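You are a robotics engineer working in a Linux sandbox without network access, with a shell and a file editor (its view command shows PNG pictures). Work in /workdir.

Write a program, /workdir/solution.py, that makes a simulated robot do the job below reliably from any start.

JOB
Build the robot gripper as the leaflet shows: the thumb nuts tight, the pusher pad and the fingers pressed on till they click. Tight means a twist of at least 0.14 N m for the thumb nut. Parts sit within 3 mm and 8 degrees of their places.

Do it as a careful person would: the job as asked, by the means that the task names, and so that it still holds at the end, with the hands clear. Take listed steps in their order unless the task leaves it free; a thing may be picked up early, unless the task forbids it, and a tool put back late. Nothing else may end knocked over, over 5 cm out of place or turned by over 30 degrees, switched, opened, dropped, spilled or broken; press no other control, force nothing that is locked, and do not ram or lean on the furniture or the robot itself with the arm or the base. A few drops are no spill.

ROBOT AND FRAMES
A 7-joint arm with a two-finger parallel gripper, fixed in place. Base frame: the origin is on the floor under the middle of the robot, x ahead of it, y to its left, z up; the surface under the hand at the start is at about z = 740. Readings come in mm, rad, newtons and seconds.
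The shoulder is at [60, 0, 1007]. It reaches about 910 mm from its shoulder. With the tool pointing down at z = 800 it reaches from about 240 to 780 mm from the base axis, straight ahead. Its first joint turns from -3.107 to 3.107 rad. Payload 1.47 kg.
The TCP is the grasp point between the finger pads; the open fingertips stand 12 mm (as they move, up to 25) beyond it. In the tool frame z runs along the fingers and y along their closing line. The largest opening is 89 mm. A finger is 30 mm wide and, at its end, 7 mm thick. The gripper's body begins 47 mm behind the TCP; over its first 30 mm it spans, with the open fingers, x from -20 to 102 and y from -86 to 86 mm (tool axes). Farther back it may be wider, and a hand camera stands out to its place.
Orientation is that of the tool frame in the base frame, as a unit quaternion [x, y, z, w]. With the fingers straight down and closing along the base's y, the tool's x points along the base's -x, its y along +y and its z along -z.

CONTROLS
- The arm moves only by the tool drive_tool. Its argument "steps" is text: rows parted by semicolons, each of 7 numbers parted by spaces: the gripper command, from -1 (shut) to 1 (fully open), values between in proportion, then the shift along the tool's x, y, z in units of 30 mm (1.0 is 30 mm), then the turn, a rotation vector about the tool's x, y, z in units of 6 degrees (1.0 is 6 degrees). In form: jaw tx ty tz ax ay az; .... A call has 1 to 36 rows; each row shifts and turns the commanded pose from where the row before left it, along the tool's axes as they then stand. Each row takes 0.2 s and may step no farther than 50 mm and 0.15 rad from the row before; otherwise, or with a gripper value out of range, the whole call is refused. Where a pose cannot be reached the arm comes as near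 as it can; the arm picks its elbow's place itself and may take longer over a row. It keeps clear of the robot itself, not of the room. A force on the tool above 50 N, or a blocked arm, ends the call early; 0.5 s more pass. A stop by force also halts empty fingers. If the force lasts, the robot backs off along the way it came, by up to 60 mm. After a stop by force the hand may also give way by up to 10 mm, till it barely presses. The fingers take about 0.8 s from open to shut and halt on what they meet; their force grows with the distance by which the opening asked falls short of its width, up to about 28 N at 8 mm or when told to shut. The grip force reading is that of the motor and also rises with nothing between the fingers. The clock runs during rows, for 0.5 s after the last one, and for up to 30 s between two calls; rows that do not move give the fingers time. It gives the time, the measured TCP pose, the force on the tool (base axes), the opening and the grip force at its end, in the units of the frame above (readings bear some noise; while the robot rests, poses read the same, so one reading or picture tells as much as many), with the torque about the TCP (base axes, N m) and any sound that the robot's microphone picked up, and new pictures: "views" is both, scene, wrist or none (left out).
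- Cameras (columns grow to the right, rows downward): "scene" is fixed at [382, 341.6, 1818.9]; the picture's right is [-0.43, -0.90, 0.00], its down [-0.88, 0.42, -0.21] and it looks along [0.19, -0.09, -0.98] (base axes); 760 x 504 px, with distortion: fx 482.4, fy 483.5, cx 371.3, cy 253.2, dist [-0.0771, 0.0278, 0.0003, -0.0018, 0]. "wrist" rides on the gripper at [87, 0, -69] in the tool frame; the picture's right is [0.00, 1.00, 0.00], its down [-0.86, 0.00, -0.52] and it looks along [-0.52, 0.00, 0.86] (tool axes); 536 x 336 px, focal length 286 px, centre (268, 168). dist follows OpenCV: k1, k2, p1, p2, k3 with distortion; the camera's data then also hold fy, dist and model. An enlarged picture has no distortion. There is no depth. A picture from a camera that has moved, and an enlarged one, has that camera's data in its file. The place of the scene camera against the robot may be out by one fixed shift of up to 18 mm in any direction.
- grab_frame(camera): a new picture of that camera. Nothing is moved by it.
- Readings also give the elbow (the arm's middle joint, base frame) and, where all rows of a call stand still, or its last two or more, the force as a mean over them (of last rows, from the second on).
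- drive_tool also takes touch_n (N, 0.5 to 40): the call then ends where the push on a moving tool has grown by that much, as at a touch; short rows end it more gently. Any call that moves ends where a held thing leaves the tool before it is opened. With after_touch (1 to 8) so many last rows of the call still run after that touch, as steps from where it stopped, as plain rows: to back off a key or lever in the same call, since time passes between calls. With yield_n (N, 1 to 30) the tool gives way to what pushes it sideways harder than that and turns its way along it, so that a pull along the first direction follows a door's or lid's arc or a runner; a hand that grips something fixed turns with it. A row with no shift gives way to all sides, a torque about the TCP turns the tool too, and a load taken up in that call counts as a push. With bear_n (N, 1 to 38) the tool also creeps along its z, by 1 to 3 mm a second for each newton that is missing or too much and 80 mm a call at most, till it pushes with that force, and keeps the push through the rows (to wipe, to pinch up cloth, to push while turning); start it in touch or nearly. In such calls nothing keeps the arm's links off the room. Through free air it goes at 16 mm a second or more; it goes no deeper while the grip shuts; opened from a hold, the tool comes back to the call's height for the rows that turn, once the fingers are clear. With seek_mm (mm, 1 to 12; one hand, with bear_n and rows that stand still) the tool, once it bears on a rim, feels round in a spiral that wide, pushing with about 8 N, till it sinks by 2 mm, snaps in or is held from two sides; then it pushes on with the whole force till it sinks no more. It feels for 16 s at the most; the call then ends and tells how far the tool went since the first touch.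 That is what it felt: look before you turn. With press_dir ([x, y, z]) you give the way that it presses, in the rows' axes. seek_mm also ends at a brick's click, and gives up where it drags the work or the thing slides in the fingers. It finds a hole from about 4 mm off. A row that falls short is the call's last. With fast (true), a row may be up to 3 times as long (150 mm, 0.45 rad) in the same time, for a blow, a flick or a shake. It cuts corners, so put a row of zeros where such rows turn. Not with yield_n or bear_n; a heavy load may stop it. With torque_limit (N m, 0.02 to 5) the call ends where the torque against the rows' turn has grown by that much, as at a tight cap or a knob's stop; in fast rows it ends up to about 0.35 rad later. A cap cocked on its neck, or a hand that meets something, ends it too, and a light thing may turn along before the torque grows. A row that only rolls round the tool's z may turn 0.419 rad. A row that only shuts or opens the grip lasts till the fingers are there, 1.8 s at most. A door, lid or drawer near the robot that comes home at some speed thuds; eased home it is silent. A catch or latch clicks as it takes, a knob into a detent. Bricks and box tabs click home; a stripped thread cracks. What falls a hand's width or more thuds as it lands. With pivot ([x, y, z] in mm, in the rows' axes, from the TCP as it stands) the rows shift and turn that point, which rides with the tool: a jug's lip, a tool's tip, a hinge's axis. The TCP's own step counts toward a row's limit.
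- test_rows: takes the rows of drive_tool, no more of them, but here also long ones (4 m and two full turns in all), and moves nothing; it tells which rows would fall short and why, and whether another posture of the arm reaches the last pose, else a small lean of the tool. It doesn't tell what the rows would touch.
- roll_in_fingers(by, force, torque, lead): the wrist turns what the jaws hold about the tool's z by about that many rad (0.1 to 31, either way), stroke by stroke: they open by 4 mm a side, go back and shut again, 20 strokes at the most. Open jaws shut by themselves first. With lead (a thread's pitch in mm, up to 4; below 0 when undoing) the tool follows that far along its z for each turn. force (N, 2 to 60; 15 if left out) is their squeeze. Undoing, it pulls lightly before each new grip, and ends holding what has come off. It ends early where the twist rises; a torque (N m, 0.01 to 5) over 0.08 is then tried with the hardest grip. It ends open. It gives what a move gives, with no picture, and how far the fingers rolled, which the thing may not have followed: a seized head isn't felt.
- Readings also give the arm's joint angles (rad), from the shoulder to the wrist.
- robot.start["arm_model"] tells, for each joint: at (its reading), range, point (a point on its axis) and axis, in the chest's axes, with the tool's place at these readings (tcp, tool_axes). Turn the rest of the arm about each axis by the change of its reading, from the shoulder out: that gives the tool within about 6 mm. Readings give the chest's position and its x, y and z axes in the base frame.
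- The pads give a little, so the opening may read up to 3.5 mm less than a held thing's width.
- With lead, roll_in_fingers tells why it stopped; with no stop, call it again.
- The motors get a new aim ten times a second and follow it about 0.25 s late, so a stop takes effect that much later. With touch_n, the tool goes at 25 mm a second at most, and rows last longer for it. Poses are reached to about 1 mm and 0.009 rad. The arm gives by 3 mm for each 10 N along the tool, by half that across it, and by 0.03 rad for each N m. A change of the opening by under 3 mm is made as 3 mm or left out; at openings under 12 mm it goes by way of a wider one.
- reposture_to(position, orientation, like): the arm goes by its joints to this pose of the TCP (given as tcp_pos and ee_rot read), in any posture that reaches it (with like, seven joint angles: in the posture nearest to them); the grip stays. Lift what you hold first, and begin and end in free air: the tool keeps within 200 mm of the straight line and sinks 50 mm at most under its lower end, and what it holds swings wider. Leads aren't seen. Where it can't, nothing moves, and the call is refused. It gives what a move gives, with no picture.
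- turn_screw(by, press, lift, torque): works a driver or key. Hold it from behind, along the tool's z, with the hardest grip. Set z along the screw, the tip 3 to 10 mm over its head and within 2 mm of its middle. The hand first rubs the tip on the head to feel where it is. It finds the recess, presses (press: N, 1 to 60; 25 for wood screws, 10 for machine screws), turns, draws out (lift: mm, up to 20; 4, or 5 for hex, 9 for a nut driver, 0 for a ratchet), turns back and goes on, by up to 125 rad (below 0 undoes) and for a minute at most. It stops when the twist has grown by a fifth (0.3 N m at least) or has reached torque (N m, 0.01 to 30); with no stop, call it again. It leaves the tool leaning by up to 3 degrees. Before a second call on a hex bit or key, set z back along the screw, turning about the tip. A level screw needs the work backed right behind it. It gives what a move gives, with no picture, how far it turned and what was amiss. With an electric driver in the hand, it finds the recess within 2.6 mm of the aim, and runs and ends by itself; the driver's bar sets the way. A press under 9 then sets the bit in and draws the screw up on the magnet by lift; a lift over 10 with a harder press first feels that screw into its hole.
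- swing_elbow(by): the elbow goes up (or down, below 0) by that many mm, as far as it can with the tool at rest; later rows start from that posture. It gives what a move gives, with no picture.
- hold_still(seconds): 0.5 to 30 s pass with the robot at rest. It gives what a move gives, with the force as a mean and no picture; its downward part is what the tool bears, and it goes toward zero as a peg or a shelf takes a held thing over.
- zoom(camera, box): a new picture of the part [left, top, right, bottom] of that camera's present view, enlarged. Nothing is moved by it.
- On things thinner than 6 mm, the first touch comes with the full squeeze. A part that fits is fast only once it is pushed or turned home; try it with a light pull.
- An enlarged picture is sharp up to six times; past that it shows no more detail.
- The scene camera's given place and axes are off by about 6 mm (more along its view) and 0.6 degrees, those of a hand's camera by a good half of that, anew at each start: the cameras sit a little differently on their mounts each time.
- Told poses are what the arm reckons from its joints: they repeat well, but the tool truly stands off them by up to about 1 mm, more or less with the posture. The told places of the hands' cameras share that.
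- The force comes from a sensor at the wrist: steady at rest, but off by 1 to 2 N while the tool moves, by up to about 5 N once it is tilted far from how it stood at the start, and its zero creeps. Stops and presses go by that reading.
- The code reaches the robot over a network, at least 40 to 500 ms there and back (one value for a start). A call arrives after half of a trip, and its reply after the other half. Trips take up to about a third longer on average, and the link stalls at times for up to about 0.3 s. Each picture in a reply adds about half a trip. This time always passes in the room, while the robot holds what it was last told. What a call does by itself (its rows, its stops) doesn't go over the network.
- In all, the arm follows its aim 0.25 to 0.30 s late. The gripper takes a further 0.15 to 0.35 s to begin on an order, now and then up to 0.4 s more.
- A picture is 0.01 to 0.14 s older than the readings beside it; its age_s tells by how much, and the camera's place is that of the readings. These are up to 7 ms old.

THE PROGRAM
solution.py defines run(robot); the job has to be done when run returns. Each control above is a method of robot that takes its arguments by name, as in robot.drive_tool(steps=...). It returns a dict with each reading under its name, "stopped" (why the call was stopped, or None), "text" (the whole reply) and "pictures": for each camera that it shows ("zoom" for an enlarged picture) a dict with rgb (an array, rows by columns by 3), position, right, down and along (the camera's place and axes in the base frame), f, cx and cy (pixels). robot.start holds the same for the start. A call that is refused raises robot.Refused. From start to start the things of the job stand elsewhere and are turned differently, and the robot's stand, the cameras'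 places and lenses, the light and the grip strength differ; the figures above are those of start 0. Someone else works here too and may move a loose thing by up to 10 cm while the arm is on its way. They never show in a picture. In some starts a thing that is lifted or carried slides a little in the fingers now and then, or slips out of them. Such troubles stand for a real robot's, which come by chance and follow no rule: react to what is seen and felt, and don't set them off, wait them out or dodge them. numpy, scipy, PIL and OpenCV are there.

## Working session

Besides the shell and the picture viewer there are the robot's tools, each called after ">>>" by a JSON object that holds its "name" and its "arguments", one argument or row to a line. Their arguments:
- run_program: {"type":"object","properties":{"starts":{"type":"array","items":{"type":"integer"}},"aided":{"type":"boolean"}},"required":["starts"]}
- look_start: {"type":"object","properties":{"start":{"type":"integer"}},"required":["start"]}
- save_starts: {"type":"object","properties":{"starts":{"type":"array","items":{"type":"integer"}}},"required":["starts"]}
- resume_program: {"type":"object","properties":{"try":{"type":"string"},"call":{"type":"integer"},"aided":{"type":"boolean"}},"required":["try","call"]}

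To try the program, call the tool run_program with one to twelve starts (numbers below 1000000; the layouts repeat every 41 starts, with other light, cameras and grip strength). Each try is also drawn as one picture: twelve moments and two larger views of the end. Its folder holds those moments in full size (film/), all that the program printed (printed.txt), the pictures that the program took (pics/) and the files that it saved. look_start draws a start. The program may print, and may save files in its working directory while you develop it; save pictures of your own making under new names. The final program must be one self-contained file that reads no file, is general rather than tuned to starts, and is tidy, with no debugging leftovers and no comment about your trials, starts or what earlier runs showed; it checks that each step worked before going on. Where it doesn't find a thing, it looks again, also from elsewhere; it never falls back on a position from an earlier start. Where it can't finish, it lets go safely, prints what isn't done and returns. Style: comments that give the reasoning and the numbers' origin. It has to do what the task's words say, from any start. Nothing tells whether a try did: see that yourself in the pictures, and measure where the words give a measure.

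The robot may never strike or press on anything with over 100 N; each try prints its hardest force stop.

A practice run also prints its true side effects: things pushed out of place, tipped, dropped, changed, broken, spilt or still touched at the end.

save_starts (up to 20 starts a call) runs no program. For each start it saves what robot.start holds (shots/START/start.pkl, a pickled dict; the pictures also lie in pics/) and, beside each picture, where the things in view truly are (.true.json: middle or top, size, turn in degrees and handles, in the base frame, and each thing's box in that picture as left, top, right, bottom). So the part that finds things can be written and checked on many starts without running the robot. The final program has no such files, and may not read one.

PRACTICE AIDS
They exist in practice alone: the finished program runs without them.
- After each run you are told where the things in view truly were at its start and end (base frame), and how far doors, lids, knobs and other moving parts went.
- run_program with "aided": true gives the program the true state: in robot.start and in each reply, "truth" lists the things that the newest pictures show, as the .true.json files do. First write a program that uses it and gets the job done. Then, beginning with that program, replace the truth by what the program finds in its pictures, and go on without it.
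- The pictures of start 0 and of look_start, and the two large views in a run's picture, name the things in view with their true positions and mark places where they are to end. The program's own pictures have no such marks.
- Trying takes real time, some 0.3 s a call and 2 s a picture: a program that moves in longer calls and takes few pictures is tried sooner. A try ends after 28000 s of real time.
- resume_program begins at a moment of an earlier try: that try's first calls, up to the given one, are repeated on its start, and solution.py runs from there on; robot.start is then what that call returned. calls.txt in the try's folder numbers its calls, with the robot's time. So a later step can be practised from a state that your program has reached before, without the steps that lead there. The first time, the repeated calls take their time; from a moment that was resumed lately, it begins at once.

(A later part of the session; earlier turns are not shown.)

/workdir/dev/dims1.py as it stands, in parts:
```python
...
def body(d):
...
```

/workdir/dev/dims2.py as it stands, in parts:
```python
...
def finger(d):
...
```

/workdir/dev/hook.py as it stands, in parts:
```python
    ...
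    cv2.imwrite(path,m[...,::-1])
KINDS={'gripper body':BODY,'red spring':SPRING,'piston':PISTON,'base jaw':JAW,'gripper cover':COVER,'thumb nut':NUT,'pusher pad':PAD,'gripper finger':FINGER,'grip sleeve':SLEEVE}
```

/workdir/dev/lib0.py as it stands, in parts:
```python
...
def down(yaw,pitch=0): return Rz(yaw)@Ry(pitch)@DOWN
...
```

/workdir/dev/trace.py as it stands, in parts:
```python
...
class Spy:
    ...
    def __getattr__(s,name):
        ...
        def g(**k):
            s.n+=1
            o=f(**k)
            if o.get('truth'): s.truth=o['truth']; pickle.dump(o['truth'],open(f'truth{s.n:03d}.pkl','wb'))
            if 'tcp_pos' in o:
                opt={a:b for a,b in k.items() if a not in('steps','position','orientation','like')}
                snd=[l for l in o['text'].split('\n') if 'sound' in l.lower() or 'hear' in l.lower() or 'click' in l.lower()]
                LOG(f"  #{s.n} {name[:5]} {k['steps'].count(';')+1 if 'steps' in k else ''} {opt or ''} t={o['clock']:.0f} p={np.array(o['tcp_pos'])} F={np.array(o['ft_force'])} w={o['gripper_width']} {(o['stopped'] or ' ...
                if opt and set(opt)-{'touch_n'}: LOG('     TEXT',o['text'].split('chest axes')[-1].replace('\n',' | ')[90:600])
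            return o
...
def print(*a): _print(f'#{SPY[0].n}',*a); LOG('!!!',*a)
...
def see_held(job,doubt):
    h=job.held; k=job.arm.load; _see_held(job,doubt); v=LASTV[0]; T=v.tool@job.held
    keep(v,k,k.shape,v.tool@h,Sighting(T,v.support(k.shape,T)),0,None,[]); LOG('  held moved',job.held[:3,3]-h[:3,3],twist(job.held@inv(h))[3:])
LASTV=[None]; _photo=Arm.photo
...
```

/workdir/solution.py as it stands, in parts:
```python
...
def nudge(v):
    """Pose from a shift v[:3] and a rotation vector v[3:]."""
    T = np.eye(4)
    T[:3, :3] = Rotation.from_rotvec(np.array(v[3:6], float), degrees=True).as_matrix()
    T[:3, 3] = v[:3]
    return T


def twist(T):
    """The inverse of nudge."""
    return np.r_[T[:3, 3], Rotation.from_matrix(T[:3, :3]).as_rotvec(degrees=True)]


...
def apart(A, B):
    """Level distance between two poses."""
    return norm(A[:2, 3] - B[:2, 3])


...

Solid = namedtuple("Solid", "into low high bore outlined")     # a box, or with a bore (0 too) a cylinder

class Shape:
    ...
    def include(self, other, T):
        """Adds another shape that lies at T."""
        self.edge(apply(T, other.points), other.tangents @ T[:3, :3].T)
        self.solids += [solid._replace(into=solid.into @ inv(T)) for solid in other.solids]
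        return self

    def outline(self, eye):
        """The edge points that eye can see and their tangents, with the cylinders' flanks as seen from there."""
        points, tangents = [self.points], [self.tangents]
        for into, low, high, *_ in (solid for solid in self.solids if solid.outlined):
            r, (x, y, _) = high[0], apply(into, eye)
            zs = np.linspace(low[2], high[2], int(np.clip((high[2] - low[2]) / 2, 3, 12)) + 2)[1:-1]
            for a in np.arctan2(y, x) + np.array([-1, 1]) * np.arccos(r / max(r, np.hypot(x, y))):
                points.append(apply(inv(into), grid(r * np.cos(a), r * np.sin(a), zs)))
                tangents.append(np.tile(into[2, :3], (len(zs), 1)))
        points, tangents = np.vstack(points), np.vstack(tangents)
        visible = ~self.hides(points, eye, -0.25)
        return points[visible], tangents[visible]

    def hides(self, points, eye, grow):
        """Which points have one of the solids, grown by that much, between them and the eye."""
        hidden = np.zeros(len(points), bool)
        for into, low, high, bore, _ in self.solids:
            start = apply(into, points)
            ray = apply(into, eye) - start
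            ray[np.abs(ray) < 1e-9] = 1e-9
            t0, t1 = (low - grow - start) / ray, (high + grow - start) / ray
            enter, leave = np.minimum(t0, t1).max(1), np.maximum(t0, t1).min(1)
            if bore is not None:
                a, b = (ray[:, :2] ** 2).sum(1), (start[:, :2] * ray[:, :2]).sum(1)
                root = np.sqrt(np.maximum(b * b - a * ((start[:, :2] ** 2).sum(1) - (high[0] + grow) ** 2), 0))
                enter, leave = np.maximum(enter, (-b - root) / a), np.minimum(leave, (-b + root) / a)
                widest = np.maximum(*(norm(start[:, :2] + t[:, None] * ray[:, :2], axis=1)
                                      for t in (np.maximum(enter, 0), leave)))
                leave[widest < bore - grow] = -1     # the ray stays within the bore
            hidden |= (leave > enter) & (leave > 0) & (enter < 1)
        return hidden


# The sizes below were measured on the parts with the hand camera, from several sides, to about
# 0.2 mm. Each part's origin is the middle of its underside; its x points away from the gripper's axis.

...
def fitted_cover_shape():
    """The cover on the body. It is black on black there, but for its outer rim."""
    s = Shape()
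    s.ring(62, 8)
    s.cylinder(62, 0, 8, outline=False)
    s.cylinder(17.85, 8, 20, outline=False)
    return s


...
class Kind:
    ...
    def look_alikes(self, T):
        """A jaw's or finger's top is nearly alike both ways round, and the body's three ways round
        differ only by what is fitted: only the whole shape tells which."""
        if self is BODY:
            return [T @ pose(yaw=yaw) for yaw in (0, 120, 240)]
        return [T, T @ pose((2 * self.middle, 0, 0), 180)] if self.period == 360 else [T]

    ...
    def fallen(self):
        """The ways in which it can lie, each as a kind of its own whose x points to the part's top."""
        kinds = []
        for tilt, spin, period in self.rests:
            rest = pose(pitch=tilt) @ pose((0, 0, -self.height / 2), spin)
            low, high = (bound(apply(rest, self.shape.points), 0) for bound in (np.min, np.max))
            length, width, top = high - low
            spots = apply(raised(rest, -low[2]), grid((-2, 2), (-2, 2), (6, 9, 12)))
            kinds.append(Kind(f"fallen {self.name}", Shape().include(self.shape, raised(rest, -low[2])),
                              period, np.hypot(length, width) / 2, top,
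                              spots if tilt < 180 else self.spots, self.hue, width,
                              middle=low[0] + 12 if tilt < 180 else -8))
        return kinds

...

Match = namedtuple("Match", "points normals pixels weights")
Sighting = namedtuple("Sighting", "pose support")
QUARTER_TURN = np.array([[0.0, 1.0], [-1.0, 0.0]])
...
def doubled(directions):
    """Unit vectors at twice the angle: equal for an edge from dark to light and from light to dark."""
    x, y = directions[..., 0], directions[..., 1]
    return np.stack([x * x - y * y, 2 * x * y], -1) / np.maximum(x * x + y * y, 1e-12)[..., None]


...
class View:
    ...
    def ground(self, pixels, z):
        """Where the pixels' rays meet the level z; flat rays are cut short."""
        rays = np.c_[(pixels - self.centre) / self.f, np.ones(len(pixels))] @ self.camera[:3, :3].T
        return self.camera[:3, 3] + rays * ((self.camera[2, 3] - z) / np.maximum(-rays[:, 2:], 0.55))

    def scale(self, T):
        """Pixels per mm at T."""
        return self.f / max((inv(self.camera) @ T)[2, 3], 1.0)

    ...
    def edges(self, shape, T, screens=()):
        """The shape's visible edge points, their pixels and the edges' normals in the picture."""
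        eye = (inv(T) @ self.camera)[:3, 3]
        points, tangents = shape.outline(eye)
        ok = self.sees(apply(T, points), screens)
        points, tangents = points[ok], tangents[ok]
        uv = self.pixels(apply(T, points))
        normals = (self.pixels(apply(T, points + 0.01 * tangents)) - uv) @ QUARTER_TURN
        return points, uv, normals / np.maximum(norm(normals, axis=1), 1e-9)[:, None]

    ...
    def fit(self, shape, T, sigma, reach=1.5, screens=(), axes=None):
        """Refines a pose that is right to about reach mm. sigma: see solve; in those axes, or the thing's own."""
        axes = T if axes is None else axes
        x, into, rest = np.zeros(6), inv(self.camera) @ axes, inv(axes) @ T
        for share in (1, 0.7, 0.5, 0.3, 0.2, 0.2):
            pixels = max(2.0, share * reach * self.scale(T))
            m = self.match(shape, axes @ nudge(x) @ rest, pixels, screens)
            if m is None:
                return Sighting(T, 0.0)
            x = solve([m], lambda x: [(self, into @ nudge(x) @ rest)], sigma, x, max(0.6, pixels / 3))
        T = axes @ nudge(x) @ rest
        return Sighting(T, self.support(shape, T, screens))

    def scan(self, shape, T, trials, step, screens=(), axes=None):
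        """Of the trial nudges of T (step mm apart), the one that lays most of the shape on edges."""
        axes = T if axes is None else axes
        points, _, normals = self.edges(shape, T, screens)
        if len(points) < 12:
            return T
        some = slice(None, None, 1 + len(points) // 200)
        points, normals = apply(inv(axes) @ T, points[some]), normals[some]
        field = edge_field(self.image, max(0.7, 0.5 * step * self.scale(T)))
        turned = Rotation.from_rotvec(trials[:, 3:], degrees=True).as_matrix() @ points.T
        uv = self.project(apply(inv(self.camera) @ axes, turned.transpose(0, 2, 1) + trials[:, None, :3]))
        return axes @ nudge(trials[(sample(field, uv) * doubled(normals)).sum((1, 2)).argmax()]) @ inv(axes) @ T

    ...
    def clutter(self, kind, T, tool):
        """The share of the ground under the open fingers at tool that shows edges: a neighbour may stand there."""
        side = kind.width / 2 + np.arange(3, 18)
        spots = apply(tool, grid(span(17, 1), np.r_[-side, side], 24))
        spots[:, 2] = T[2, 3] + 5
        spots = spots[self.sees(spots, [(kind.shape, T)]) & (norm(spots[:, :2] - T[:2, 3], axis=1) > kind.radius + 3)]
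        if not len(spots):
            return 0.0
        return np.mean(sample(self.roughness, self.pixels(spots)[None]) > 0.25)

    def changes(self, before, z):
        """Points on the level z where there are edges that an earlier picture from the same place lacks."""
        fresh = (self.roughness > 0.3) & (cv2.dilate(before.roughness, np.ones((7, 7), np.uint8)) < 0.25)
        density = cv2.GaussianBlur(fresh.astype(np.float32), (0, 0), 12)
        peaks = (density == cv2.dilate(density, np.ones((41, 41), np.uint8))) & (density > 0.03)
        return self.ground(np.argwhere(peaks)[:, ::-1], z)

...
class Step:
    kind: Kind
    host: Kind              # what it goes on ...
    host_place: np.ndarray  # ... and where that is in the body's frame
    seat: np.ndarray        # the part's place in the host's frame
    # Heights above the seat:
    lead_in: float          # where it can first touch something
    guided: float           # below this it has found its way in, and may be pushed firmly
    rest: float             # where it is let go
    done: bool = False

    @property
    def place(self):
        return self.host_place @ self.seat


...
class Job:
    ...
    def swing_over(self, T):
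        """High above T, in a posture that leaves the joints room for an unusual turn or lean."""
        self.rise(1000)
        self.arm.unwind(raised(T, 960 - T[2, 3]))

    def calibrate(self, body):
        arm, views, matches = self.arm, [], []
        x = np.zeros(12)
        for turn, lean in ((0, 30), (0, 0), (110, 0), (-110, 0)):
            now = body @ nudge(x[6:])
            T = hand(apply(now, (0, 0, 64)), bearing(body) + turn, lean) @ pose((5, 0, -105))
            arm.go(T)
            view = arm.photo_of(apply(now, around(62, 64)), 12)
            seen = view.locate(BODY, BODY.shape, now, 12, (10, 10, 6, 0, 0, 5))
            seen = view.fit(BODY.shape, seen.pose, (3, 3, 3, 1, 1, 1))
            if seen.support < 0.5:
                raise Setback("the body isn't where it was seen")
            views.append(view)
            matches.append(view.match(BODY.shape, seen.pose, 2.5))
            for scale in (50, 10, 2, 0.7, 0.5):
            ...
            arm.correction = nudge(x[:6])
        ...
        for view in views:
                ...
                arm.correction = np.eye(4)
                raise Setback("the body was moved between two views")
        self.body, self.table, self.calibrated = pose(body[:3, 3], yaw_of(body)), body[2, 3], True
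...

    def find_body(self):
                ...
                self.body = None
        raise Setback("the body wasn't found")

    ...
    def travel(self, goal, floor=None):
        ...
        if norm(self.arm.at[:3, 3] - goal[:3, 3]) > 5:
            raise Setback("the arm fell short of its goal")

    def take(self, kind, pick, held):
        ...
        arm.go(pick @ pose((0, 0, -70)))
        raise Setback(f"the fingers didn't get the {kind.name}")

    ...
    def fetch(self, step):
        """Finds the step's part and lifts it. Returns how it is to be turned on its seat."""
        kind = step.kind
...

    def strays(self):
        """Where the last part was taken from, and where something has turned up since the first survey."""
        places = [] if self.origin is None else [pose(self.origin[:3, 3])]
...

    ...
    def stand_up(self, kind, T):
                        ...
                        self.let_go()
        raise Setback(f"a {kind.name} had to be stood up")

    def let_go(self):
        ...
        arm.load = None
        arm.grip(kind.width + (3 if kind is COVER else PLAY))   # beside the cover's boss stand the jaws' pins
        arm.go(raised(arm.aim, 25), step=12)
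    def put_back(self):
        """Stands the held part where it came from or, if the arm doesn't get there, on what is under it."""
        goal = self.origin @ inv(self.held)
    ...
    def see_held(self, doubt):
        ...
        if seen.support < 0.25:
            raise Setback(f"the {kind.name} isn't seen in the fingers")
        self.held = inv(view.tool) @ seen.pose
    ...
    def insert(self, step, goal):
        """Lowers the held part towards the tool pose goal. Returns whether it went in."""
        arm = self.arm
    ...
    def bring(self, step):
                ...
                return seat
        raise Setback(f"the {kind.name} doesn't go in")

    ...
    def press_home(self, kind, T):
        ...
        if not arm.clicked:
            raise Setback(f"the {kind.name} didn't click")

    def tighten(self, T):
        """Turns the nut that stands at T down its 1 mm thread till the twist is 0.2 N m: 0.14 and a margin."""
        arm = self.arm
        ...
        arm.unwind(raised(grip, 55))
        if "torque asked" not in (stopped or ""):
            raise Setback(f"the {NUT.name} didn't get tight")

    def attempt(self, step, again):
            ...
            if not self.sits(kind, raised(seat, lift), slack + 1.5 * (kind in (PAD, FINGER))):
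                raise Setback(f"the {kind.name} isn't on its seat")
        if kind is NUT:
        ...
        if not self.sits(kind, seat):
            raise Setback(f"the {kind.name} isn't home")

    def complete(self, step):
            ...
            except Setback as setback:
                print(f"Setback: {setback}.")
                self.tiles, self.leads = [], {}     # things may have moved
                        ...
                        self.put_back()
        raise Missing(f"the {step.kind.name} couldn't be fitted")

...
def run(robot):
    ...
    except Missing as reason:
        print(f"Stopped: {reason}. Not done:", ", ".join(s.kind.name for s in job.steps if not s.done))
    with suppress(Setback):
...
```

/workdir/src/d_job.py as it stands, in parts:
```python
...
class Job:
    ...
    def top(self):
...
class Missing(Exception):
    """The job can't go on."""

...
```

```bash
cd /workdir && cp -r src src_v028 && cat > src/a_geometry.py <<'E'
"""Builds the robot gripper in the leaflet's order: spring, piston, three jaws, cover, three thumb nuts,
pusher pad, three fingers, three sleeves.

Everything is found with the hand camera, by laying edge models of the parts on its pictures. The camera is
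first calibrated on the gripper's body. Each part is then taken, measured in the fingers, lowered on to its
seat by touch, pressed or turned home, and looked at there. Whatever goes wrong raises a Setback, and the
step is begun again from new pictures.

Poses are 4 x 4 matrices; lengths are in mm, angles in degrees, forces in N.
"""

import itertools
import re
from collections import namedtuple
from contextlib import suppress
from dataclasses import dataclass
from functools import cached_property

import cv2
import numpy as np
from numpy.linalg import inv, norm
from scipy.spatial.transform import Rotation


class Setback(Exception):
    """Something didn't work out; the step can be begun again."""


class DeadEnd(Exception):
    """The job can't go on."""


# ------------------------------------------------------------------ geometry

def pose(p=(0, 0, 0), yaw=0.0, pitch=0.0, roll=0.0):
    T = np.eye(4)
    T[:3, :3] = Rotation.from_euler("ZYX", [yaw, pitch, roll], degrees=True).as_matrix()
    T[:3, 3] = p
    return T


def nudge(v):
    """Pose from a shift v[:3] and a rotation vector v[3:]."""
    T = np.eye(4)
    T[:3, :3] = Rotation.from_rotvec(np.array(v[3:6], float), degrees=True).as_matrix()
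    T[:3, 3] = v[:3]
    return T


def twist(T):
    """The inverse of nudge."""
    return np.r_[T[:3, 3], Rotation.from_matrix(T[:3, :3]).as_rotvec(degrees=True)]


def apply(T, points):
    return np.asarray(points, float) @ T[:3, :3].T + T[:3, 3]


def raised(T, height):
    return pose((0, 0, height)) @ T


def wrap(angle):
    return (angle + 180) % 360 - 180


def yaw_of(T):
    return np.degrees(np.arctan2(-T[0, 1], T[1, 1]))


def apart(A, B):
    """Level distance between two poses."""
    return norm(A[:2, 3] - B[:2, 3])


def grid(*axes):
    """All combinations of the values given for each axis, one to a row."""
    return np.array(list(itertools.product(*map(np.atleast_1d, axes))), float)


def span(reach, step):
    """Values from -reach to reach."""
    return np.arange(-round(reach / step), round(reach / step) + 1) * step


def around(r, z):
    """Twelve points on a level circle."""
    return tuple((r * np.cos(a), r * np.sin(a), z) for a in np.arange(12) * np.pi / 6)


# -------------------------------------------------------------------- shapes

# A box from low to high, or with a bore (0 too) the cylinder within it; into leads to its frame.
Solid = namedtuple("Solid", "into low high bore outlined")


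class Shape:
    """A thing as the camera sees it: points 2 to 3 mm apart along its edges, and solids that can hide them."""

    def __init__(self):
        self.points, self.tangents, self.solids = np.zeros((0, 3)), np.zeros((0, 3)), []

    def edge(self, points, tangents):
        self.points = np.vstack([self.points, points])
        self.tangents = np.vstack([self.tangents, tangents])

    def ring(self, r, z, x=0.0, arc=(0, 360)):
        n = int((16 + 2 * r) * (arc[1] - arc[0]) / 360)
        a = np.radians(arc[0] + (np.arange(n) + 0.5) / n * (arc[1] - arc[0]))
        self.edge(np.c_[x + r * np.cos(a), r * np.sin(a), np.full(n, z)], np.c_[-np.sin(a), np.cos(a), 0 * a])

    def line(self, a, b):
        a, d = np.array(a, float), np.subtract(b, a)
        n = max(3, int(norm(d) / 2))
        self.edge(a + np.outer(np.arange(1, n + 1) / (n + 1), d), np.tile(d / norm(d), (n, 1)))

    def oblong(self, x0, x1, half, z):
        corners = [(x0, -half, z), (x1, -half, z), (x1, half, z), (x0, half, z)]
        for i in range(4):
            self.line(corners[i - 1], corners[i])

    def cylinder(self, r, z0, z1, x=0.0, bore=0.0, outline=True):
        self.solids.append(Solid(pose((-x, 0, 0)), np.array([-r, -r, z0]), np.array([r, r, z1]), bore, outline))

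    def block(self, x0, x1, y0, y1, z0, z1):
        self.solids.append(Solid(pose(), np.array([x0, y0, z0]), np.array([x1, y1, z1]), None, False))

    def include(self, other, T):
        """Adds another shape that lies at T."""
        self.edge(apply(T, other.points), other.tangents @ T[:3, :3].T)
        self.solids += [solid._replace(into=solid.into @ inv(T)) for solid in other.solids]
        return self

    def outline(self, eye):
        """The edge points that eye can see and their tangents, with the cylinders' flanks as seen from there."""
        points, tangents = [self.points], [self.tangents]
        for into, low, high, *_ in (solid for solid in self.solids if solid.outlined):
            r, (x, y, _) = high[0], apply(into, eye)
            zs = np.linspace(low[2], high[2], int(np.clip((high[2] - low[2]) / 2, 3, 12)) + 2)[1:-1]
            for a in np.arctan2(y, x) + np.array([-1, 1]) * np.arccos(r / max(r, np.hypot(x, y))):
                points.append(apply(inv(into), grid(r * np.cos(a), r * np.sin(a), zs)))
                tangents.append(np.tile(into[2, :3], (len(zs), 1)))
        points, tangents = np.vstack(points), np.vstack(tangents)
        visible = ~self.hides(points, eye, -0.25)       # shrunk, so that a solid doesn't hide its own edges
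        return points[visible], tangents[visible]

    def hides(self, points, eye, grow):
        """Which points have one of the solids, grown by that much, between them and the eye."""
        hidden = np.zeros(len(points), bool)
        for into, low, high, bore, _ in self.solids:
            start = apply(into, points)
            ray = apply(into, eye) - start
            ray[np.abs(ray) < 1e-9] = 1e-9
            t0, t1 = (low - grow - start) / ray, (high + grow - start) / ray
            enter, leave = np.minimum(t0, t1).max(1), np.maximum(t0, t1).min(1)
            if bore is not None:
                a, b = (ray[:, :2] ** 2).sum(1), (start[:, :2] * ray[:, :2]).sum(1)
                root = np.sqrt(np.maximum(b * b - a * ((start[:, :2] ** 2).sum(1) - (high[0] + grow) ** 2), 0))
                enter, leave = np.maximum(enter, (-b - root) / a), np.minimum(leave, (-b + root) / a)
                widest = np.maximum(*(norm(start[:, :2] + t[:, None] * ray[:, :2], axis=1)
                                      for t in (np.maximum(enter, 0), leave)))
                leave[widest < bore - grow] = -1        # the ray stays within the bore
            hidden |= (leave > enter) & (leave > 0) & (enter < 1)
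        return hidden


# The sizes below are the kit's, measured in enlarged pictures from several sides to about 0.2 mm.
# Each part's origin is the middle of its underside; its x points away from the gripper's axis.

def stud_shape():
    s = Shape()
    s.ring(2, 17)
    s.cylinder(2.95, 1, 16)
    return s


def body_shape():
    s, third = Shape(), Shape()
    s.ring(62, 64)
    s.cylinder(62, 0, 64, bore=23.2, outline=False)
    for y in (-12.3, 12.3):                          # a jaw's slot
        third.line((21, y, 64), (56.3, y, 64))
    third.line((56.3, -12.3, 64), (56.3, 12.3, 64))
    third.ring(23.2, 64, arc=(36, 84))               # the bore's rim between two slots
    third.include(stud_shape(), pose((-45, 0, 64)))
    for yaw in (0, 120, 240):
        s.include(third, pose(yaw=yaw))
    return s


def spring_shape():
    s = Shape()
    s.ring(10.3, 32.3)
    s.ring(7.85, 32.3)
    s.ring(10.3, 1.5)
    s.cylinder(10.3, 1.5, 32.3)
    return s


def piston_shape():
    s = Shape()
    for r, z0, z1 in ((21.75, 1, 21.3), (15, 21.3, 37.6), (8, 37.6, 70.5)):
        s.ring(r, z0)
        s.ring(r, z1)
        s.cylinder(r, z0, z1)
    s.ring(6.5, 72)
    return s


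def jaw_shape():
    s = Shape()
    s.oblong(-20, 19.7, 11.9, 0)
    s.oblong(-14, 19.7, 11.9, 15.6)
    s.line((-20, -11.9, 6), (-20, 11.9, 6))
    s.oblong(-9.8, 19.7, 6.95, 15.6)                 # the rib, by which it is held
    s.oblong(-9.8, 19.7, 6.95, 30)
    for side in (-1, 1):
        s.line((-20, side * 11.9, 6), (-14, side * 11.9, 15.6))      # the wedge, which faces the piston
        s.line((19.7, side * 11.9, 0), (19.7, side * 11.9, 15.6))
        for x in (-9.8, 19.7):
            s.line((x, side * 6.95, 15.6), (x, side * 6.95, 30))
    s.block(-20, 19.7, -11.9, 11.9, 0, 6)
    s.block(-14, 19.7, -11.9, 11.9, 0, 15.6)
    s.block(-9.8, 19.7, -6.95, 6.95, 15, 30)
    for x in (-3, 13):                               # the pins that take a finger
        s.ring(1.5, 38, x)
        s.cylinder(2.5, 30, 37, x)
    return s


def cover_shape():
    s, third = Shape(), Shape()
    for r, z0, z1 in ((62, 0, 8), (17.85, 8, 20)):   # the plate, and the boss by which it is held
        s.ring(r, z0)
        s.ring(r, z1)
        s.cylinder(r, z0, z1, bore=8.6)
    s.ring(8.6, 20)
    third.oblong(25, 57, 7.7, 8)                     # for a jaw's rib
    third.ring(3.45, 8, x=-45)                       # for a stud
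    for yaw in (0, 120, 240):
        s.include(third, pose(yaw=yaw))
    return s


def fitted_cover_shape():
    """The cover on the body. It is black on black there, but for its outer rim."""
    s = Shape()
    s.ring(62, 8)
    s.cylinder(62, 0, 8, outline=False)
    s.cylinder(17.85, 8, 20, outline=False)
    return s


def nut_shape():
    s = Shape()
    s.ring(9.7, 14)
    s.ring(3.5, 14)
    s.ring(9.7, 4)
    s.cylinder(9.7, 4, 14)
    s.ring(6.5, 0)
    s.ring(3.5, 0)
    s.cylinder(6.5, 0, 4.5)
    return s


def pad_shape():
    s = Shape()
    s.ring(13, 0)
    s.ring(8.4, 0)
    s.ring(13, 14.5)
    s.ring(11.5, 16)
    s.cylinder(13, 0, 14.5)
    s.cylinder(11.5, 14, 16, outline=False)
    return s


def finger_shape():
    s = Shape()
    s.oblong(-14.9, 14.9, 7.9, 0)
    s.oblong(-14.9, 14.9, 7.9, 16.1)
    for x, y in grid((-14.9, 14.9), (-7.9, 7.9)):
        s.line((x, y, 0), (x, y, 16.1))
    s.block(-14.9, 14.9, -7.9, 7.9, 0, 16.1)
    s.cylinder(5, 16.1, 35.5, x=-7)                  # the post that takes a sleeve
    s.ring(5, 35.5, x=-7)
    s.ring(3.5, 37, x=-7)
    return s


def sleeve_shape():
    s = Shape()
    s.ring(9, 0.3)
    s.ring(9, 19.8)
    s.ring(5.25, 18.9)
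    s.cylinder(9, 0.3, 19.8, bore=6.5)
    return s


def tip_reach(opening):
    """How far the robot's fingertips stand beyond the TCP. They swing on links, from the data sheet's 12 mm
    to its 25; the values between were measured by touching the bench."""
    return np.interp(opening, (20, 30, 40, 50, 70, 89), (24.9, 24.6, 23.8, 22.4, 18.5, 12.0))


def hand_shape(opening):
    """The robot's own fingers (30 mm wide, 7 mm thick at the end) as far as they get in the camera's way."""
    s, tip, y = Shape(), tip_reach(opening), opening / 2
    for y0, y1, z in ((y, y + 7, tip), (y, y + 13, tip - 18), (y, y + 30, tip - 32)):
        s.block(-15, 15, y0, y1, -47, z)
        s.block(-15, 15, -y1, -y0, -47, z)
    return s


@dataclass(eq=False)
class Kind:
    name: str
    shape: Shape
    period: float       # the turn after which it looks the same; 0 for a round thing
    radius: float
    height: float
    spots: tuple        # points on its top at which its colour is read
    hue: tuple          # range of hue there, wide enough for a colour cast; None for grey, white and black
    width: float = 0    # between the pads
    tips: float = 0     # height on the part of the fingertips that hold it ...
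    floor: float = 0    # ... and what no corner of them may go below: a shoulder of the part, or its host
    middle: float = 0   # x of the grip
    rests: tuple = ()   # how it can lie when it has fallen over: (tilt, turn about its own z, period)

    def box(self, T):
        """Points that enclose it at T."""
        return apply(T, [*around(self.radius, 0), *around(self.radius, self.height)])

    def look_alikes(self, T):
        """A jaw's or finger's top is nearly alike both ways round, and the body's three ways round
        differ only by what is fitted: only the whole shape tells which."""
        if self is BODY:
            return [T @ pose(yaw=yaw) for yaw in (0, 120, 240)]
        return [T, T @ pose((2 * self.middle, 0, 0), 180)] if self in (JAW, FINGER) else [T]

    @cached_property
    def fallen(self):
        """The ways in which it can lie, each as a kind of its own whose x points to the part's top."""
        kinds = []
        for tilt, spin, period in self.rests:
            rest = pose(pitch=tilt) @ pose((0, 0, -self.height / 2), spin)
            low, high = (bound(apply(rest, self.shape.points), 0) for bound in (np.min, np.max))
            rest, (length, width, top) = raised(rest, -low[2]), high - low
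            if tilt < 180:      # its underside comes 3 mm inside the fingers' rear edge: both reach the ground together
                spots, middle = apply(rest, grid((-2, 2), (-2, 2), (6, 9, 12))), low[0] + 12
            else:               # upside down it is so low that only the leaning fingers' front corners get round it
                spots, middle = self.spots, -8
            kinds.append(Kind(f"fallen {self.name}", Shape().include(self.shape, rest), period,
                              np.hypot(length, width) / 2, top, spots, self.hue, width, middle=middle))
        return kinds


BODY = Kind("body", body_shape(), 120, 62, 81, around(59, 64), None)
STUD = Kind("stud", stud_shape(), 0, 3, 17, (), None)
SPRING = Kind("spring", spring_shape(), 0, 10.5, 34, around(9.1, 33), (-25, 12),
              width=20.6, tips=24, floor=20, rests=[(90, 0, 180)])
PISTON = Kind("piston", piston_shape(), 0, 22, 72, around(18.5, 21.3), (28, 70),
              width=16, tips=47, floor=42, rests=grid((90, 106), 0, 360))
JAW = Kind("jaw", jaw_shape(), 360, 23, 38, grid((-7, 5, 17), (-4.5, 4.5), 30), None,
           width=14, tips=18, floor=17.5, middle=5,
           rests=[*grid(90, (0, 90, 180, 270), 360), *grid(109, (90, 270), 360)])
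COVER = Kind("cover", cover_shape(), 120, 62, 20, around(21, 8), None, width=35.7, tips=9.5, floor=9.2)
NUT = Kind("thumb nut", nut_shape(), 0, 10, 14, around(6.5, 14), (30, 70),
           width=19.8, tips=4, floor=2, rests=[(90, 0, 360), (180, 0, 0)])
PAD = Kind("pusher pad", pad_shape(), 0, 13, 16, around(7, 16), None,
           width=26, tips=4, floor=2, rests=[(90, 0, 360), (180, 0, 0)])
FINGER = Kind("finger", finger_shape(), 360, 17, 37, grid((3, 7, 11), (-4, 4), 16), (190, 250),
              width=15.8, tips=3.5, floor=2, rests=grid(90, (0, 90, 180, 270), 360))
SLEEVE = Kind("sleeve", sleeve_shape(), 0, 9, 20, around(7.7, 20), (8, 32),
              width=18, tips=11, floor=9, rests=[(90, 0, 180)])
E
grep -n "radius" src_v028/*.py | cut -c1-170; grep -n "wrap(" src_v028/*.py | cut -c1-140
```

```text
src_v028/a_geometry.py:292:    radius: float
src_v028/a_geometry.py:325:        r = min(self.radius, 62)
src_v028/b_vision.py:159:        turns = span(reach, 1.5 * step) * np.degrees(1 / min(kind.radius, 62)) / 2 if kind.period else 0
src_v028/b_vision.py:180:        spots = spots[self.sees(spots, [(kind.shape, T)]) & (norm(spots[:, :2] - T[:2, 3], axis=1) > kind.radius + 3)]
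src_v028/b_vision.py:197:        cell = 1.25 if kind.radius < 40 else 2.0
src_v028/b_vision.py:204:        yaws = np.arange(0, kind.period, np.degrees(2.4 * cell / min(kind.radius, 62))) if kind.period else [0.0]
src_v028/d_job.py:36:# The survey: (radius from the shoulder, bearings) of tiles of about 380 x 240 mm that overlap by a third.
src_v028/d_job.py:59:    def overlook(self, radius, azimuth):
src_v028/d_job.py:60:        self.arm.go(hand(SHOULDER + apply(pose(yaw=azimuth), (min(radius, 720) - 58, 0, 58)), azimuth, 20))
src_v028/d_job.py:72:        for radius, azimuths in TILES:
src_v028/d_job.py:74:                self.overlook(radius - 6 * abs(shift), azimuth + shift)
src_v028/d_job.py:311:                       for s in view.search(other, other.shape, z, 1) if apart(s.pose, T) < other.radius + 12]
src_v028/a_geometry.py:45:def wrap(angle, period=360.0):
src_v028/c_arm.py:35:    return wrap(heading_of(T) - bearing(T))
src_v028/d_job.py:331:        if support < 0.42 or apart(T, guess) > 4 or kind.period and abs(wrap(yaw_of(T) - yaw_of(guess))) > 20:
```

```bash
cd /workdir && cat > src/b_vision.py <<'E'


# -------------------------------------------------------------------- vision

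Match = namedtuple("Match", "points normals pixels weights")
Sighting = namedtuple("Sighting", "pose support")

# Support is the share of a shape's edges that a picture shows. Other things' edges and the wood's grain lend
# a wrong shape up to CHANCE. A right one is CLEAR even in shade or glare, and SURE in fair light.
CHANCE, LIKELY, CLEAR, SURE = 0.28, 0.4, 0.5, 0.65
QUARTER_TURN = np.array([[0.0, 1.0], [-1.0, 0.0]])


def best_of(sightings):
    return max(sightings, key=lambda s: s.support)


def doubled(directions):
    """Unit vectors at twice the angle: equal for an edge from dark to light and from light to dark."""
    x, y = directions[..., 0], directions[..., 1]
    return np.stack([x * x - y * y, 2 * x * y], -1) / np.maximum(x * x + y * y, 1e-12)[..., None]


def edge_field(image, blur):
    """For each pixel the doubled direction of the colour gradient. Its length nears 1 on any edge that is
    steeper than 6 levels a pixel, three times the cameras' grain."""
    gx, gy = (cv2.Sobel(image, cv2.CV_32F, *d, scale=1 / 8) for d in ((1, 0), (0, 1)))
    xx, yy, xy = (gx * gx).sum(2), (gy * gy).sum(2), (gx * gy).sum(2)
    field = np.dstack([xx - yy, 2 * xy]) / (xx + yy + 6.0 ** 2)[..., None]
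    return cv2.GaussianBlur(field, (0, 0), blur)


def sample(image, pixels):
    pixels = pixels.astype(np.float32)
    return cv2.remap(image, pixels[..., 0], pixels[..., 1], cv2.INTER_LINEAR, borderMode=cv2.BORDER_REPLICATE)


def solve(matches, cameras, sigma, x, scale):
    """Robust least squares: the x for which cameras(x), a list of (view, camera <- thing), lay the matched
    points on their edges. sigma is the spread expected of x, where 0 holds a value fixed; points that stay
    more than about scale pixels off count for little."""
    def residuals(x):
        return np.concatenate([((view.project(apply(T, m.points)) - m.pixels) * m.normals).sum(1)
                               for m, (view, T) in zip(matches, cameras(x))])

    x, sigma = np.array(x, float), np.array(sigma, float)
    free = np.flatnonzero(sigma)
    r = residuals(x)
    J = np.array([(residuals(x + 1e-3 * np.eye(len(x))[i]) - r) / 1e-3 for i in free]).T
    strength, step = np.concatenate([m.weights for m in matches]), np.zeros(len(free))
    for _ in range(6):
        w = strength / (1 + ((r + J @ step) / scale) ** 2) ** 2
        step = -np.linalg.solve(J.T @ (J * w[:, None]) + np.diag(sigma[free] ** -2),
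                                J.T @ (w * r) + x[free] / sigma[free] ** 2)
    x[free] += step
    return x


class View:
    """One picture of the hand camera. Screens are (shape, pose) of what may stand in front of the thing sought."""

    def __init__(self, picture, correction):
        self.rgb, self.f = picture["rgb"], picture["f"]
        self.centre = np.array([picture["cx"], picture["cy"]]) - 0.5    # OpenCV counts from a pixel's middle
        self.size = np.array(self.rgb.shape[1::-1])
        self.told = np.eye(4)
        self.told[:3, :3] = Rotation.from_matrix(
            np.column_stack([picture["right"], picture["down"], picture["along"]])).as_matrix()
        self.told[:3, 3] = picture["position"]
        self.camera = self.told @ correction
        self.tool, self.screens = None, []
        # The square root makes edges in the shade count like those in the light; 16 keeps the range at 256.
        self.image = cv2.GaussianBlur(16 * np.sqrt(self.rgb.astype(np.float32) + 8), (0, 0), 0.8)

    @cached_property
    def roughness(self):
        """Under 0.25 on a bare board or bench, near 1 on a thing's edge."""
        return norm(edge_field(self.image, 1.5), axis=2)

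    def project(self, in_camera):
        return self.centre + self.f * in_camera[..., :2] / np.maximum(in_camera[..., 2:], 1.0)

    def pixels(self, points):
        return self.project(apply(inv(self.camera), points))

    def ground(self, pixels, z):
        """Where the pixels' rays meet the level z; flat rays are cut short."""
        rays = np.c_[(pixels - self.centre) / self.f, np.ones(len(pixels))] @ self.camera[:3, :3].T
        return self.camera[:3, 3] + rays * ((self.camera[2, 3] - z) / np.maximum(-rays[:, 2:], 0.55))

    def scale(self, T):
        """Pixels per mm at T."""
        return self.f / max((inv(self.camera) @ T)[2, 3], 1.0)

    def sees(self, points, screens=()):
        uv = self.pixels(points)
        ok = (uv > 3).all(1) & (uv < self.size - 4).all(1)
        for shape, T in [*self.screens, *screens]:
            ok &= ~shape.hides(apply(inv(T), points), (inv(T) @ self.camera)[:3, 3], 0.5)
        return ok

    def edges(self, shape, T, screens=()):
        """The shape's visible edge points, their pixels and the edges' normals in the picture."""
        points, tangents = shape.outline((inv(T) @ self.camera)[:3, 3])
        ok = self.sees(apply(T, points), screens)
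        points, tangents = points[ok], tangents[ok]
        uv = self.pixels(apply(T, points))
        normals = (self.pixels(apply(T, points + 0.01 * tangents)) - uv) @ QUARTER_TURN
        return points, uv, normals / np.maximum(norm(normals, axis=1), 1e-9)[:, None]

    def match(self, shape, T, reach, screens=()):
        """Looks across each edge of the shape, up to reach pixels, for a steep and near edge in the picture.
        A slope of 2 levels a pixel is grain and has no weight; one of 10 has the full weight."""
        points, uv, normals = self.edges(shape, T, screens)
        if len(points) < 12:        # too little to tell six unknowns
            return None
        t = span(reach + 1.5, 0.5)
        across = uv[:, None] + t[:, None] * normals[:, None]
        profile = sum(sample(self.image, across + k * (normals @ QUARTER_TURN)[:, None]) for k in (-1.5, 0, 1.5)) / 3
        slope, t = norm(profile[:, 2:] - profile[:, :-2], axis=2), t[2:-2]
        before, here, after = slope[:, :-2], slope[:, 1:-1], slope[:, 2:]
        merit = ((here >= before) & (here > after)) * np.minimum(here, 25) * np.exp(-0.5 * (t / (0.6 * reach)) ** 2)
        best = np.arange(len(points)), merit.argmax(1)
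        found = merit[best] > 0
        bend = np.minimum(before[best] - 2 * here[best] + after[best], -1e-6)
        offset = t[best[1]] + found * 0.25 * (before[best] - after[best]) / bend     # the top of a parabola
        return Match(points, normals, uv + offset[:, None] * normals, found * np.clip((here[best] - 2) / 8, 0, 1))

    def support(self, shape, T, screens=()):
        """The share of the shape's visible edges that the picture shows within 0.3 mm, the shapes' own error."""
        slack = max(0.8, 0.3 * self.scale(T))
        m = self.match(shape, T, 2 * slack, screens)
        if m is None:
            return 0.0
        return float(np.mean(m.weights * (norm(self.pixels(apply(T, m.points)) - m.pixels, axis=1) < slack)))

    def fit(self, shape, T, sigma, reach=1.5, screens=(), axes=None):
        """Refines a pose that is right to about reach mm. sigma: see solve; in those axes, or the thing's own."""
        axes = T if axes is None else axes
        x, into, rest = np.zeros(6), inv(self.camera) @ axes, inv(axes) @ T
        for share in (1, 0.7, 0.5, 0.3, 0.2, 0.2):
            pixels = max(2.0, share * reach * self.scale(T))
            m = self.match(shape, axes @ nudge(x) @ rest, pixels, screens)
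            if m is None:
                return Sighting(T, 0.0)
            x = solve([m], lambda x: [(self, into @ nudge(x) @ rest)], sigma, x, max(0.6, pixels / 3))
        T = axes @ nudge(x) @ rest
        return Sighting(T, self.support(shape, T, screens))

    def scan(self, shape, T, trials, step, screens=(), axes=None):
        """Of the trial nudges of T (step mm apart), the one that lays most of the shape on edges."""
        axes = T if axes is None else axes
        points, _, normals = self.edges(shape, T, screens)
        if len(points) < 12:
            return T
        some = slice(None, None, 1 + len(points) // 200)
        points, normals = apply(inv(axes) @ T, points[some]), normals[some]
        field = edge_field(self.image, max(0.7, 0.5 * step * self.scale(T)))
        turned = Rotation.from_rotvec(trials[:, 3:], degrees=True).as_matrix() @ points.T
        uv = self.project(apply(inv(self.camera) @ axes, turned.transpose(0, 2, 1) + trials[:, None, :3]))
        return axes @ nudge(trials[(sample(field, uv) * doubled(normals)).sum((1, 2)).argmax()]) @ inv(axes) @ T

    def locate(self, kind, shape, T, reach, sigma, screens=()):
        """Finds a thing that is within reach mm of T and turned so far that its rim moves half as much."""
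        step = max(0.5, reach / 8)
        turns = np.degrees(span(reach, 1.5 * step) / kind.radius) / 2 if kind.period else 0
        T = self.scan(shape, T, grid(span(reach, step), span(reach, step), 0, 0, 0, turns), step, screens)
        sigma = np.multiply(sigma, (1, 1, 1, 1, 1, bool(kind.period)))
        return self.fit(shape, T, sigma, 1.5 * step + sigma[2], screens)

    def colour_fits(self, kind, T):
        """Tells apart the round things of like size. The bounds on saturation leave room for a colour cast."""
        spots = apply(T, kind.spots)
        spots = spots[self.sees(spots)]
        if len(spots) < 3:
            return False
        rgb = np.median(sample(self.rgb, self.pixels(spots)[None])[0], 0).astype(np.float32)
        hue, saturation, value = cv2.cvtColor(rgb[None, None] / 255, cv2.COLOR_RGB2HSV)[0, 0]
        if kind.hue is None:
            return saturation < 0.33
        glare = value > 0.9 and saturation < 0.3     # a top that mirrors the lamp loses its colour
        return glare or saturation > 0.12 and (hue - kind.hue[0]) % 360 < kind.hue[1] - kind.hue[0]

    def clutter(self, kind, T, tool):
        """The share of the ground under the open fingers at tool that shows edges: a neighbour may stand there."""
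        side = kind.width / 2 + np.arange(3, 18)
        spots = apply(tool, grid(span(17, 1), np.r_[-side, side], 24))
        spots[:, 2] = T[2, 3] + 5
        spots = spots[self.sees(spots, [(kind.shape, T)]) & (norm(spots[:, :2] - T[:2, 3], axis=1) > kind.radius + 3)]
        if not len(spots):
            return 0.0
        return np.mean(sample(self.roughness, self.pixels(spots)[None]) > 0.25)

    def changes(self, before, z):
        """Points on the level z where there are edges that an earlier picture from the same place lacks.
        In a survey's picture a part is 30 to 50 pixels across, and the view repeats to 3."""
        fresh = (self.roughness > 0.3) & (cv2.dilate(before.roughness, np.ones((7, 7), np.uint8)) < 0.25)
        density = cv2.GaussianBlur(fresh.astype(np.float32), (0, 0), 12)
        peaks = (density == cv2.dilate(density, np.ones((41, 41), np.uint8))) & (density > 0.03)
        return self.ground(np.argwhere(peaks)[:, ::-1], z)

    def search(self, kind, shape, z, most=4):
        """Sightings of a thing that stands on the level z, anywhere in the picture.

        The picture is redrawn as from straight above at the height of each of the shape's level rims;
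        there the rims look the same wherever the thing stands, so they can be found by correlation.
        The best dozen places are then checked for their colour and fitted."""
        cell = 1.25 if kind.radius < 40 else 2.0        # mm; half of the finest detail that is told apart
        ground, drop = self.ground(grid((0, 1), (0, 1)) * self.size, z), self.camera[2, 3] - z
        xs, ys = (np.arange(ground[:, i].min(), ground[:, i].max(), cell) for i in (0, 1))
        plane = np.dstack(np.meshgrid(xs, ys))
        points, tangents = shape.outline((0, 0, 1e4))
        rims = (np.abs(tangents[:, 2]) < 0.7) & (points[:, 2] > 6.5)     # lower ones are half hidden at a slant
        heights = np.round(points[:, 2] / 3)
        yaws = np.arange(0, kind.period, np.degrees(2.4 * cell / kind.radius)) if kind.period else [0.0]
        half = int(norm(points[rims, :2], axis=1).max() / cell) + 2
        image = cv2.GaussianBlur(self.image, (0, 0), max(0.3, 0.35 * cell * self.f / drop))
        scores = np.zeros((len(yaws), *plane.shape[:2]), np.float32)
        for height in np.unique(heights[rims]):
            layer = rims & (heights == height)
            uv = self.pixels(np.dstack([plane, np.full(plane.shape[:2], z + points[layer, 2].mean())]))
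            field = edge_field(sample(image, uv), 0.6) * ((uv > 2) & (uv < self.size - 3)).all(2)[..., None]
            channels = cv2.split(field.astype(np.float32))
            for score, yaw in zip(scores, yaws):
                turn = pose(yaw=yaw)
                column, row = np.round(apply(turn, points[layer])[:, :2] / cell + half).astype(int).T
                kernel = np.zeros((2 * half + 1, 2 * half + 1, 2), np.float32)
                np.add.at(kernel, (row, column), -doubled(apply(turn, tangents[layer])))
                for channel, weights in zip(channels, cv2.split(kernel)):
                    score += cv2.filter2D(channel, -1, weights, borderType=cv2.BORDER_CONSTANT) / rims.sum()
        best = scores.max(0)
        peaks = np.argwhere((best == cv2.dilate(best, np.ones((half, half), np.uint8))) & (best > 0.15))
        found = []
        for row, column in sorted(peaks, key=lambda p: -best[tuple(p)])[:12]:
            T = pose((*plane[row, column], z), yaws[scores[:, row, column].argmax()])
            if len(found) < most and self.colour_fits(kind, T):
                found.append(best_of(self.fit(shape, W, (2, 2, 0.5, 0, 0, 4 * bool(kind.period)), 2 * cell)
                                     for W in kind.look_alikes(T)))
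        return found

    def readings(self, kind, near, levels):
        """(way, pose, support) for the ways in which a fallen part may lie about near. A small shape fits on
        any corner of a larger one, so they are ranked by the length of edge that they explain beyond chance."""
        found = []
        for way, z in itertools.product(kind.fallen, levels):
            for T, _ in self.search(way, way.shape, z, 2):
                if apart(T, near) < 35:     # half the longest part
                    found.append((way, *best_of(self.locate(way, way.shape, T @ pose(yaw=yaw), 6, (3, 3, 1, 2, 2, 5))
                                                for yaw in np.arange(0, way.period or 90, 90))))
        return sorted(found, key=lambda r: (CHANCE - r[2]) * len(self.edges(r[0].shape, r[1])[0]))
E
cat > src/c_arm.py <<'E'


# ----------------------------------------------------------------------- arm

# From the robot's data sheet and its arm model: the wrist lies 247 mm behind the TCP, 76 mm off the tool's axis.
SHOULDER = np.array([60.0, 0.0, 1007.0])
WRIST_BACK, WRIST_ASIDE = 247.0, 76.0
FULLY_OPEN = 89.0


def hand(p, heading, lean=0.0):
    """Tool pose with the fingers down and the camera on the side of heading; lean swings the tips that way."""
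    return pose(p, heading, -lean, 180)


def lifted(T, z):
    """The tool pose T drawn back along its fingers, or straight up if it leans far, till it is at least at z."""
    way = T[:3, 2] if T[2, 2] < -0.75 else np.array([0, 0, 1])
    return pose(way * max(z - T[2, 3], 0) / way[2]) @ T


def heading_of(T):
    return np.degrees(np.arctan2(T[0, 1], -T[1, 1]))


def bearing(T):
    """Direction of a pose from the shoulder. With this as its heading the last joint is in mid-range."""
    return np.degrees(np.arctan2(T[1, 3] - SHOULDER[1], T[0, 3] - SHOULDER[0]))


def wrist_turn(T):
    return wrap(heading_of(T) - bearing(T))


def stretch(T):
    """Distance from the shoulder to the wrist."""
    d = T[:3, 3] - WRIST_BACK * T[:3, 2] - SHOULDER
    along = d @ T[:3, 2]
    return np.hypot(along, norm(d - along * T[:3, 2]) - WRIST_ASIDE)


def in_reach(T):
    """By its model the arm stretches to 649 mm and its last joint turns 175 degrees each way; both get a margin."""
    return stretch(T) < 634 and abs(wrist_turn(T)) < 166


class Arm:
    """Motion by absolute poses, and the camera that rides on the hand."""

    def __init__(self, robot):
        self.robot, self.reading = robot, robot.start
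        self.jaw = 1.0
        self.aim = self.at              # the commanded pose, which isn't told and so has to be tracked
        self.load = None                # the kind of part in the fingers
        self.clicked = False
        self.correction = np.eye(4)     # from the camera's told pose to its true one
        self.picture = robot.start["pictures"]["wrist"]
        self.mounts = [inv(self.at) @ View(self.picture, self.correction).told]

    @property
    def at(self):
        T = np.eye(4)
        T[:3, :3] = Rotation.from_quat(self.reading["ee_rot"]).as_matrix()
        T[:3, 3] = self.reading["tcp_pos"]
        return T

    @property
    def opening(self):
        return self.reading["gripper_width"]

    @property
    def mount(self):
        """Tool <- camera as told; the median over all pictures, as each reading is rounded."""
        first = self.mounts[0]
        return first @ nudge(np.median([twist(inv(first) @ M) for M in self.mounts], 0))

    def call(self, control, **arguments):
        """Any control that moves; listens, notices when a held part is gone, and returns why it stopped, if it did."""
        try:
            self.reading = control(**arguments)
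        except self.robot.Refused as refusal:
            raise Setback(f"the robot refused a move ({refusal})") from refusal
        self.clicked |= bool(re.search(r"heard:.*(snap|click)", self.reading["text"]))
        if self.load and not self.grips(self.load):
            kind, self.load, self.aim = self.load, None, self.at
            raise Setback(f"the {kind.name} slipped out of the fingers")
        return self.reading["stopped"]

    def grips(self, kind):
        """The opening may read up to 3.5 mm less than the held width."""
        return abs(self.opening - kind.width + 1) < 3.5

    def drive(self, poses, **options):
        """One row for each pose, in drive_tool's units and 36 to a call. Returns whether all of them were run."""
        for i in range(0, len(poses), 36):
            chunk = poses[i:i + 36]
            rows = [[self.jaw, *(twist(inv(A) @ B) / (30, 30, 30, 6, 6, 6))] for A, B in zip([self.aim, *chunk], chunk)]
            steps = "; ".join(" ".join(f"{v:.5f}" for v in row) for row in rows)
            if self.call(self.robot.drive_tool, steps=steps, **options):
                self.aim = self.at
                return False
            self.aim = chunk[-1]
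        if not options:
            # In free air the arm settles within 0.3 mm of its aim, so a lasting miss is an error of the tracking.
            # Only a large one is taken in full, lest the readings' noise come with it.
            miss = twist(inv(self.aim) @ self.at)
            self.aim = self.aim @ nudge(miss * (0.7 if norm(miss) < 3 else 1))
        return True

    def path(self, start, goal, step):
        """Poses along the straight line, at most step mm and 7.5 degrees apart (a row may turn by 8.6).
        The hand turns the way round that keeps the last joint in range."""
        h0, h1 = (bearing(T) + wrist_turn(T) for T in (start, goal))
        level = pose(yaw=-h0) @ start
        tilt = twist(inv(level) @ pose(yaw=-h1) @ goal)[3:]
        shift = goal[:3, 3] - start[:3, 3]
        n = int(max(norm(shift) / step, (abs(h1 - h0) + norm(tilt)) / 7.5)) + 1
        poses = []
        for t in np.arange(1, n + 1) / n:
            T = pose(yaw=h0 + t * (h1 - h0)) @ level @ nudge(np.r_[0, 0, 0, t * tilt])
            T[:3, 3] = start[:3, 3] + t * shift
            poses.append(T)
        return poses

    def go(self, *goals, step=35.0, **options):
        """Through the goals. The arm follows 0.3 s late, so two still rows at the end let it settle."""
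        poses = []
        for goal in goals:
            poses += self.path(poses[-1] if poses else self.aim, goal, step)
        return self.drive(poses + [poses[-1]] * 2, **options)

    def sink(self, goal, force, row):
        """Straight to the goal in rows of that length, or till the push has grown by force."""
        return self.drive(self.path(self.aim, goal, row) + [goal], touch_n=force)

    def rise(self, z):
        if self.aim[2, 3] < z - 1:
            self.go(lifted(self.aim, z))

    def set_opening(self, opening):
        """Takes effect with the next move."""
        self.jaw = float(np.clip(2 * opening / FULLY_OPEN - 1, -1, 1))

    def grip(self, opening):
        self.set_opening(opening)
        self.drive([self.aim])

    def unwind(self, T):
        """To T with the elbow up and the forearm unrolled, where the joints have most room."""
        like = [np.radians(bearing(T)), 0.0, 0.0, 1.8, 0.0, 1.2, -np.radians(wrist_turn(T))]
        self.call(self.robot.reposture_to, position=T[:3, 3].tolist(), like=like,
                  orientation=Rotation.from_matrix(T[:3, :3]).as_quat().tolist())
        self.aim = self.at

    def photo(self, box):
        view = View(self.robot.zoom(camera="wrist", box=[float(v) for v in box])["pictures"]["zoom"], self.correction)
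        self.mounts.append(inv(self.at) @ view.told)
        view.tool = view.told @ inv(self.mount)
        view.screens.append((hand_shape(self.load.width if self.load else self.opening), view.tool))
        return view

    def photo_of(self, points, margin):
        """A picture enlarged so far that the points fill it with margin mm to spare; past six times it is no sharper."""
        whole = View(self.picture, self.correction)
        seen = apply(inv(self.at @ self.mount @ self.correction), points)
        uv, spare = whole.project(seen), margin * whole.f / seen[:, 2].mean()
        low, high = uv.min(0) - spare, uv.max(0) + spare
        size = whole.size * np.clip(((high - low) / whole.size).max(), 1 / 6, 1)
        corner = np.clip((low + high - size) / 2, 0, whole.size - size)
        return self.photo([*corner, *(corner + size)])
E
cat > src/d_job.py <<'E'


# ----------------------------------------------------------------------- job

@dataclass(eq=False)
class Step:
    kind: Kind
    host: Kind              # what it goes on ...
    host_place: np.ndarray  # ... and where that is in the body's frame
    seat: np.ndarray        # the part's place in the host's frame
    lead_in: float          # height above the seat at which it can first touch something
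    guided: float           # below this height it has found its way in, and may be pushed firmly
    rest: float             # height at which it is let go
    done: bool = False

    @property
    def place(self):
        return self.host_place @ self.seat


def leaflet():
    """The leaflet's steps in its order; the places and heights follow from the parts' sizes.

    The spring and the cover are let go early, inside their guides, and slide the rest of the way: the fingertips
    would meet the bore's rim and the jaws' ribs. A nut rests on its thread, the pad and a finger on their catches."""
    thirds = [pose(yaw=yaw) for yaw in (0, 120, 240)]
    piston = Step(PISTON, BODY, pose(), pose((0, 0, 26)), 38, 20, 0)
    jaws = [Step(JAW, BODY, pose(), third @ pose((35.9, 0, 48)), 16, 13, 0) for third in thirds]
    fingers = [Step(FINGER, JAW, jaw.place, pose((5, 0, 30)), 8, 7, 1.5) for jaw in jaws]
    return [Step(SPRING, BODY, pose(), pose((0, 0, 24)), 40, 0, 17),
            piston,
            *jaws,
            Step(COVER, BODY, pose(), pose((0, 0, 64)), 34, 0, 4.5),
            *(Step(NUT, STUD, third @ pose((-45, 0, 64)), pose((0, 0, 8)), 9, 0, 6) for third in thirds),
            Step(PAD, PISTON, piston.place, pose((0, 0, 63)), 9, 7, 1.5),
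            *fingers,
            *(Step(SLEEVE, FINGER, finger.place, pose((-7, 0, 16.1)), 21, 18, 0) for finger in fingers)]


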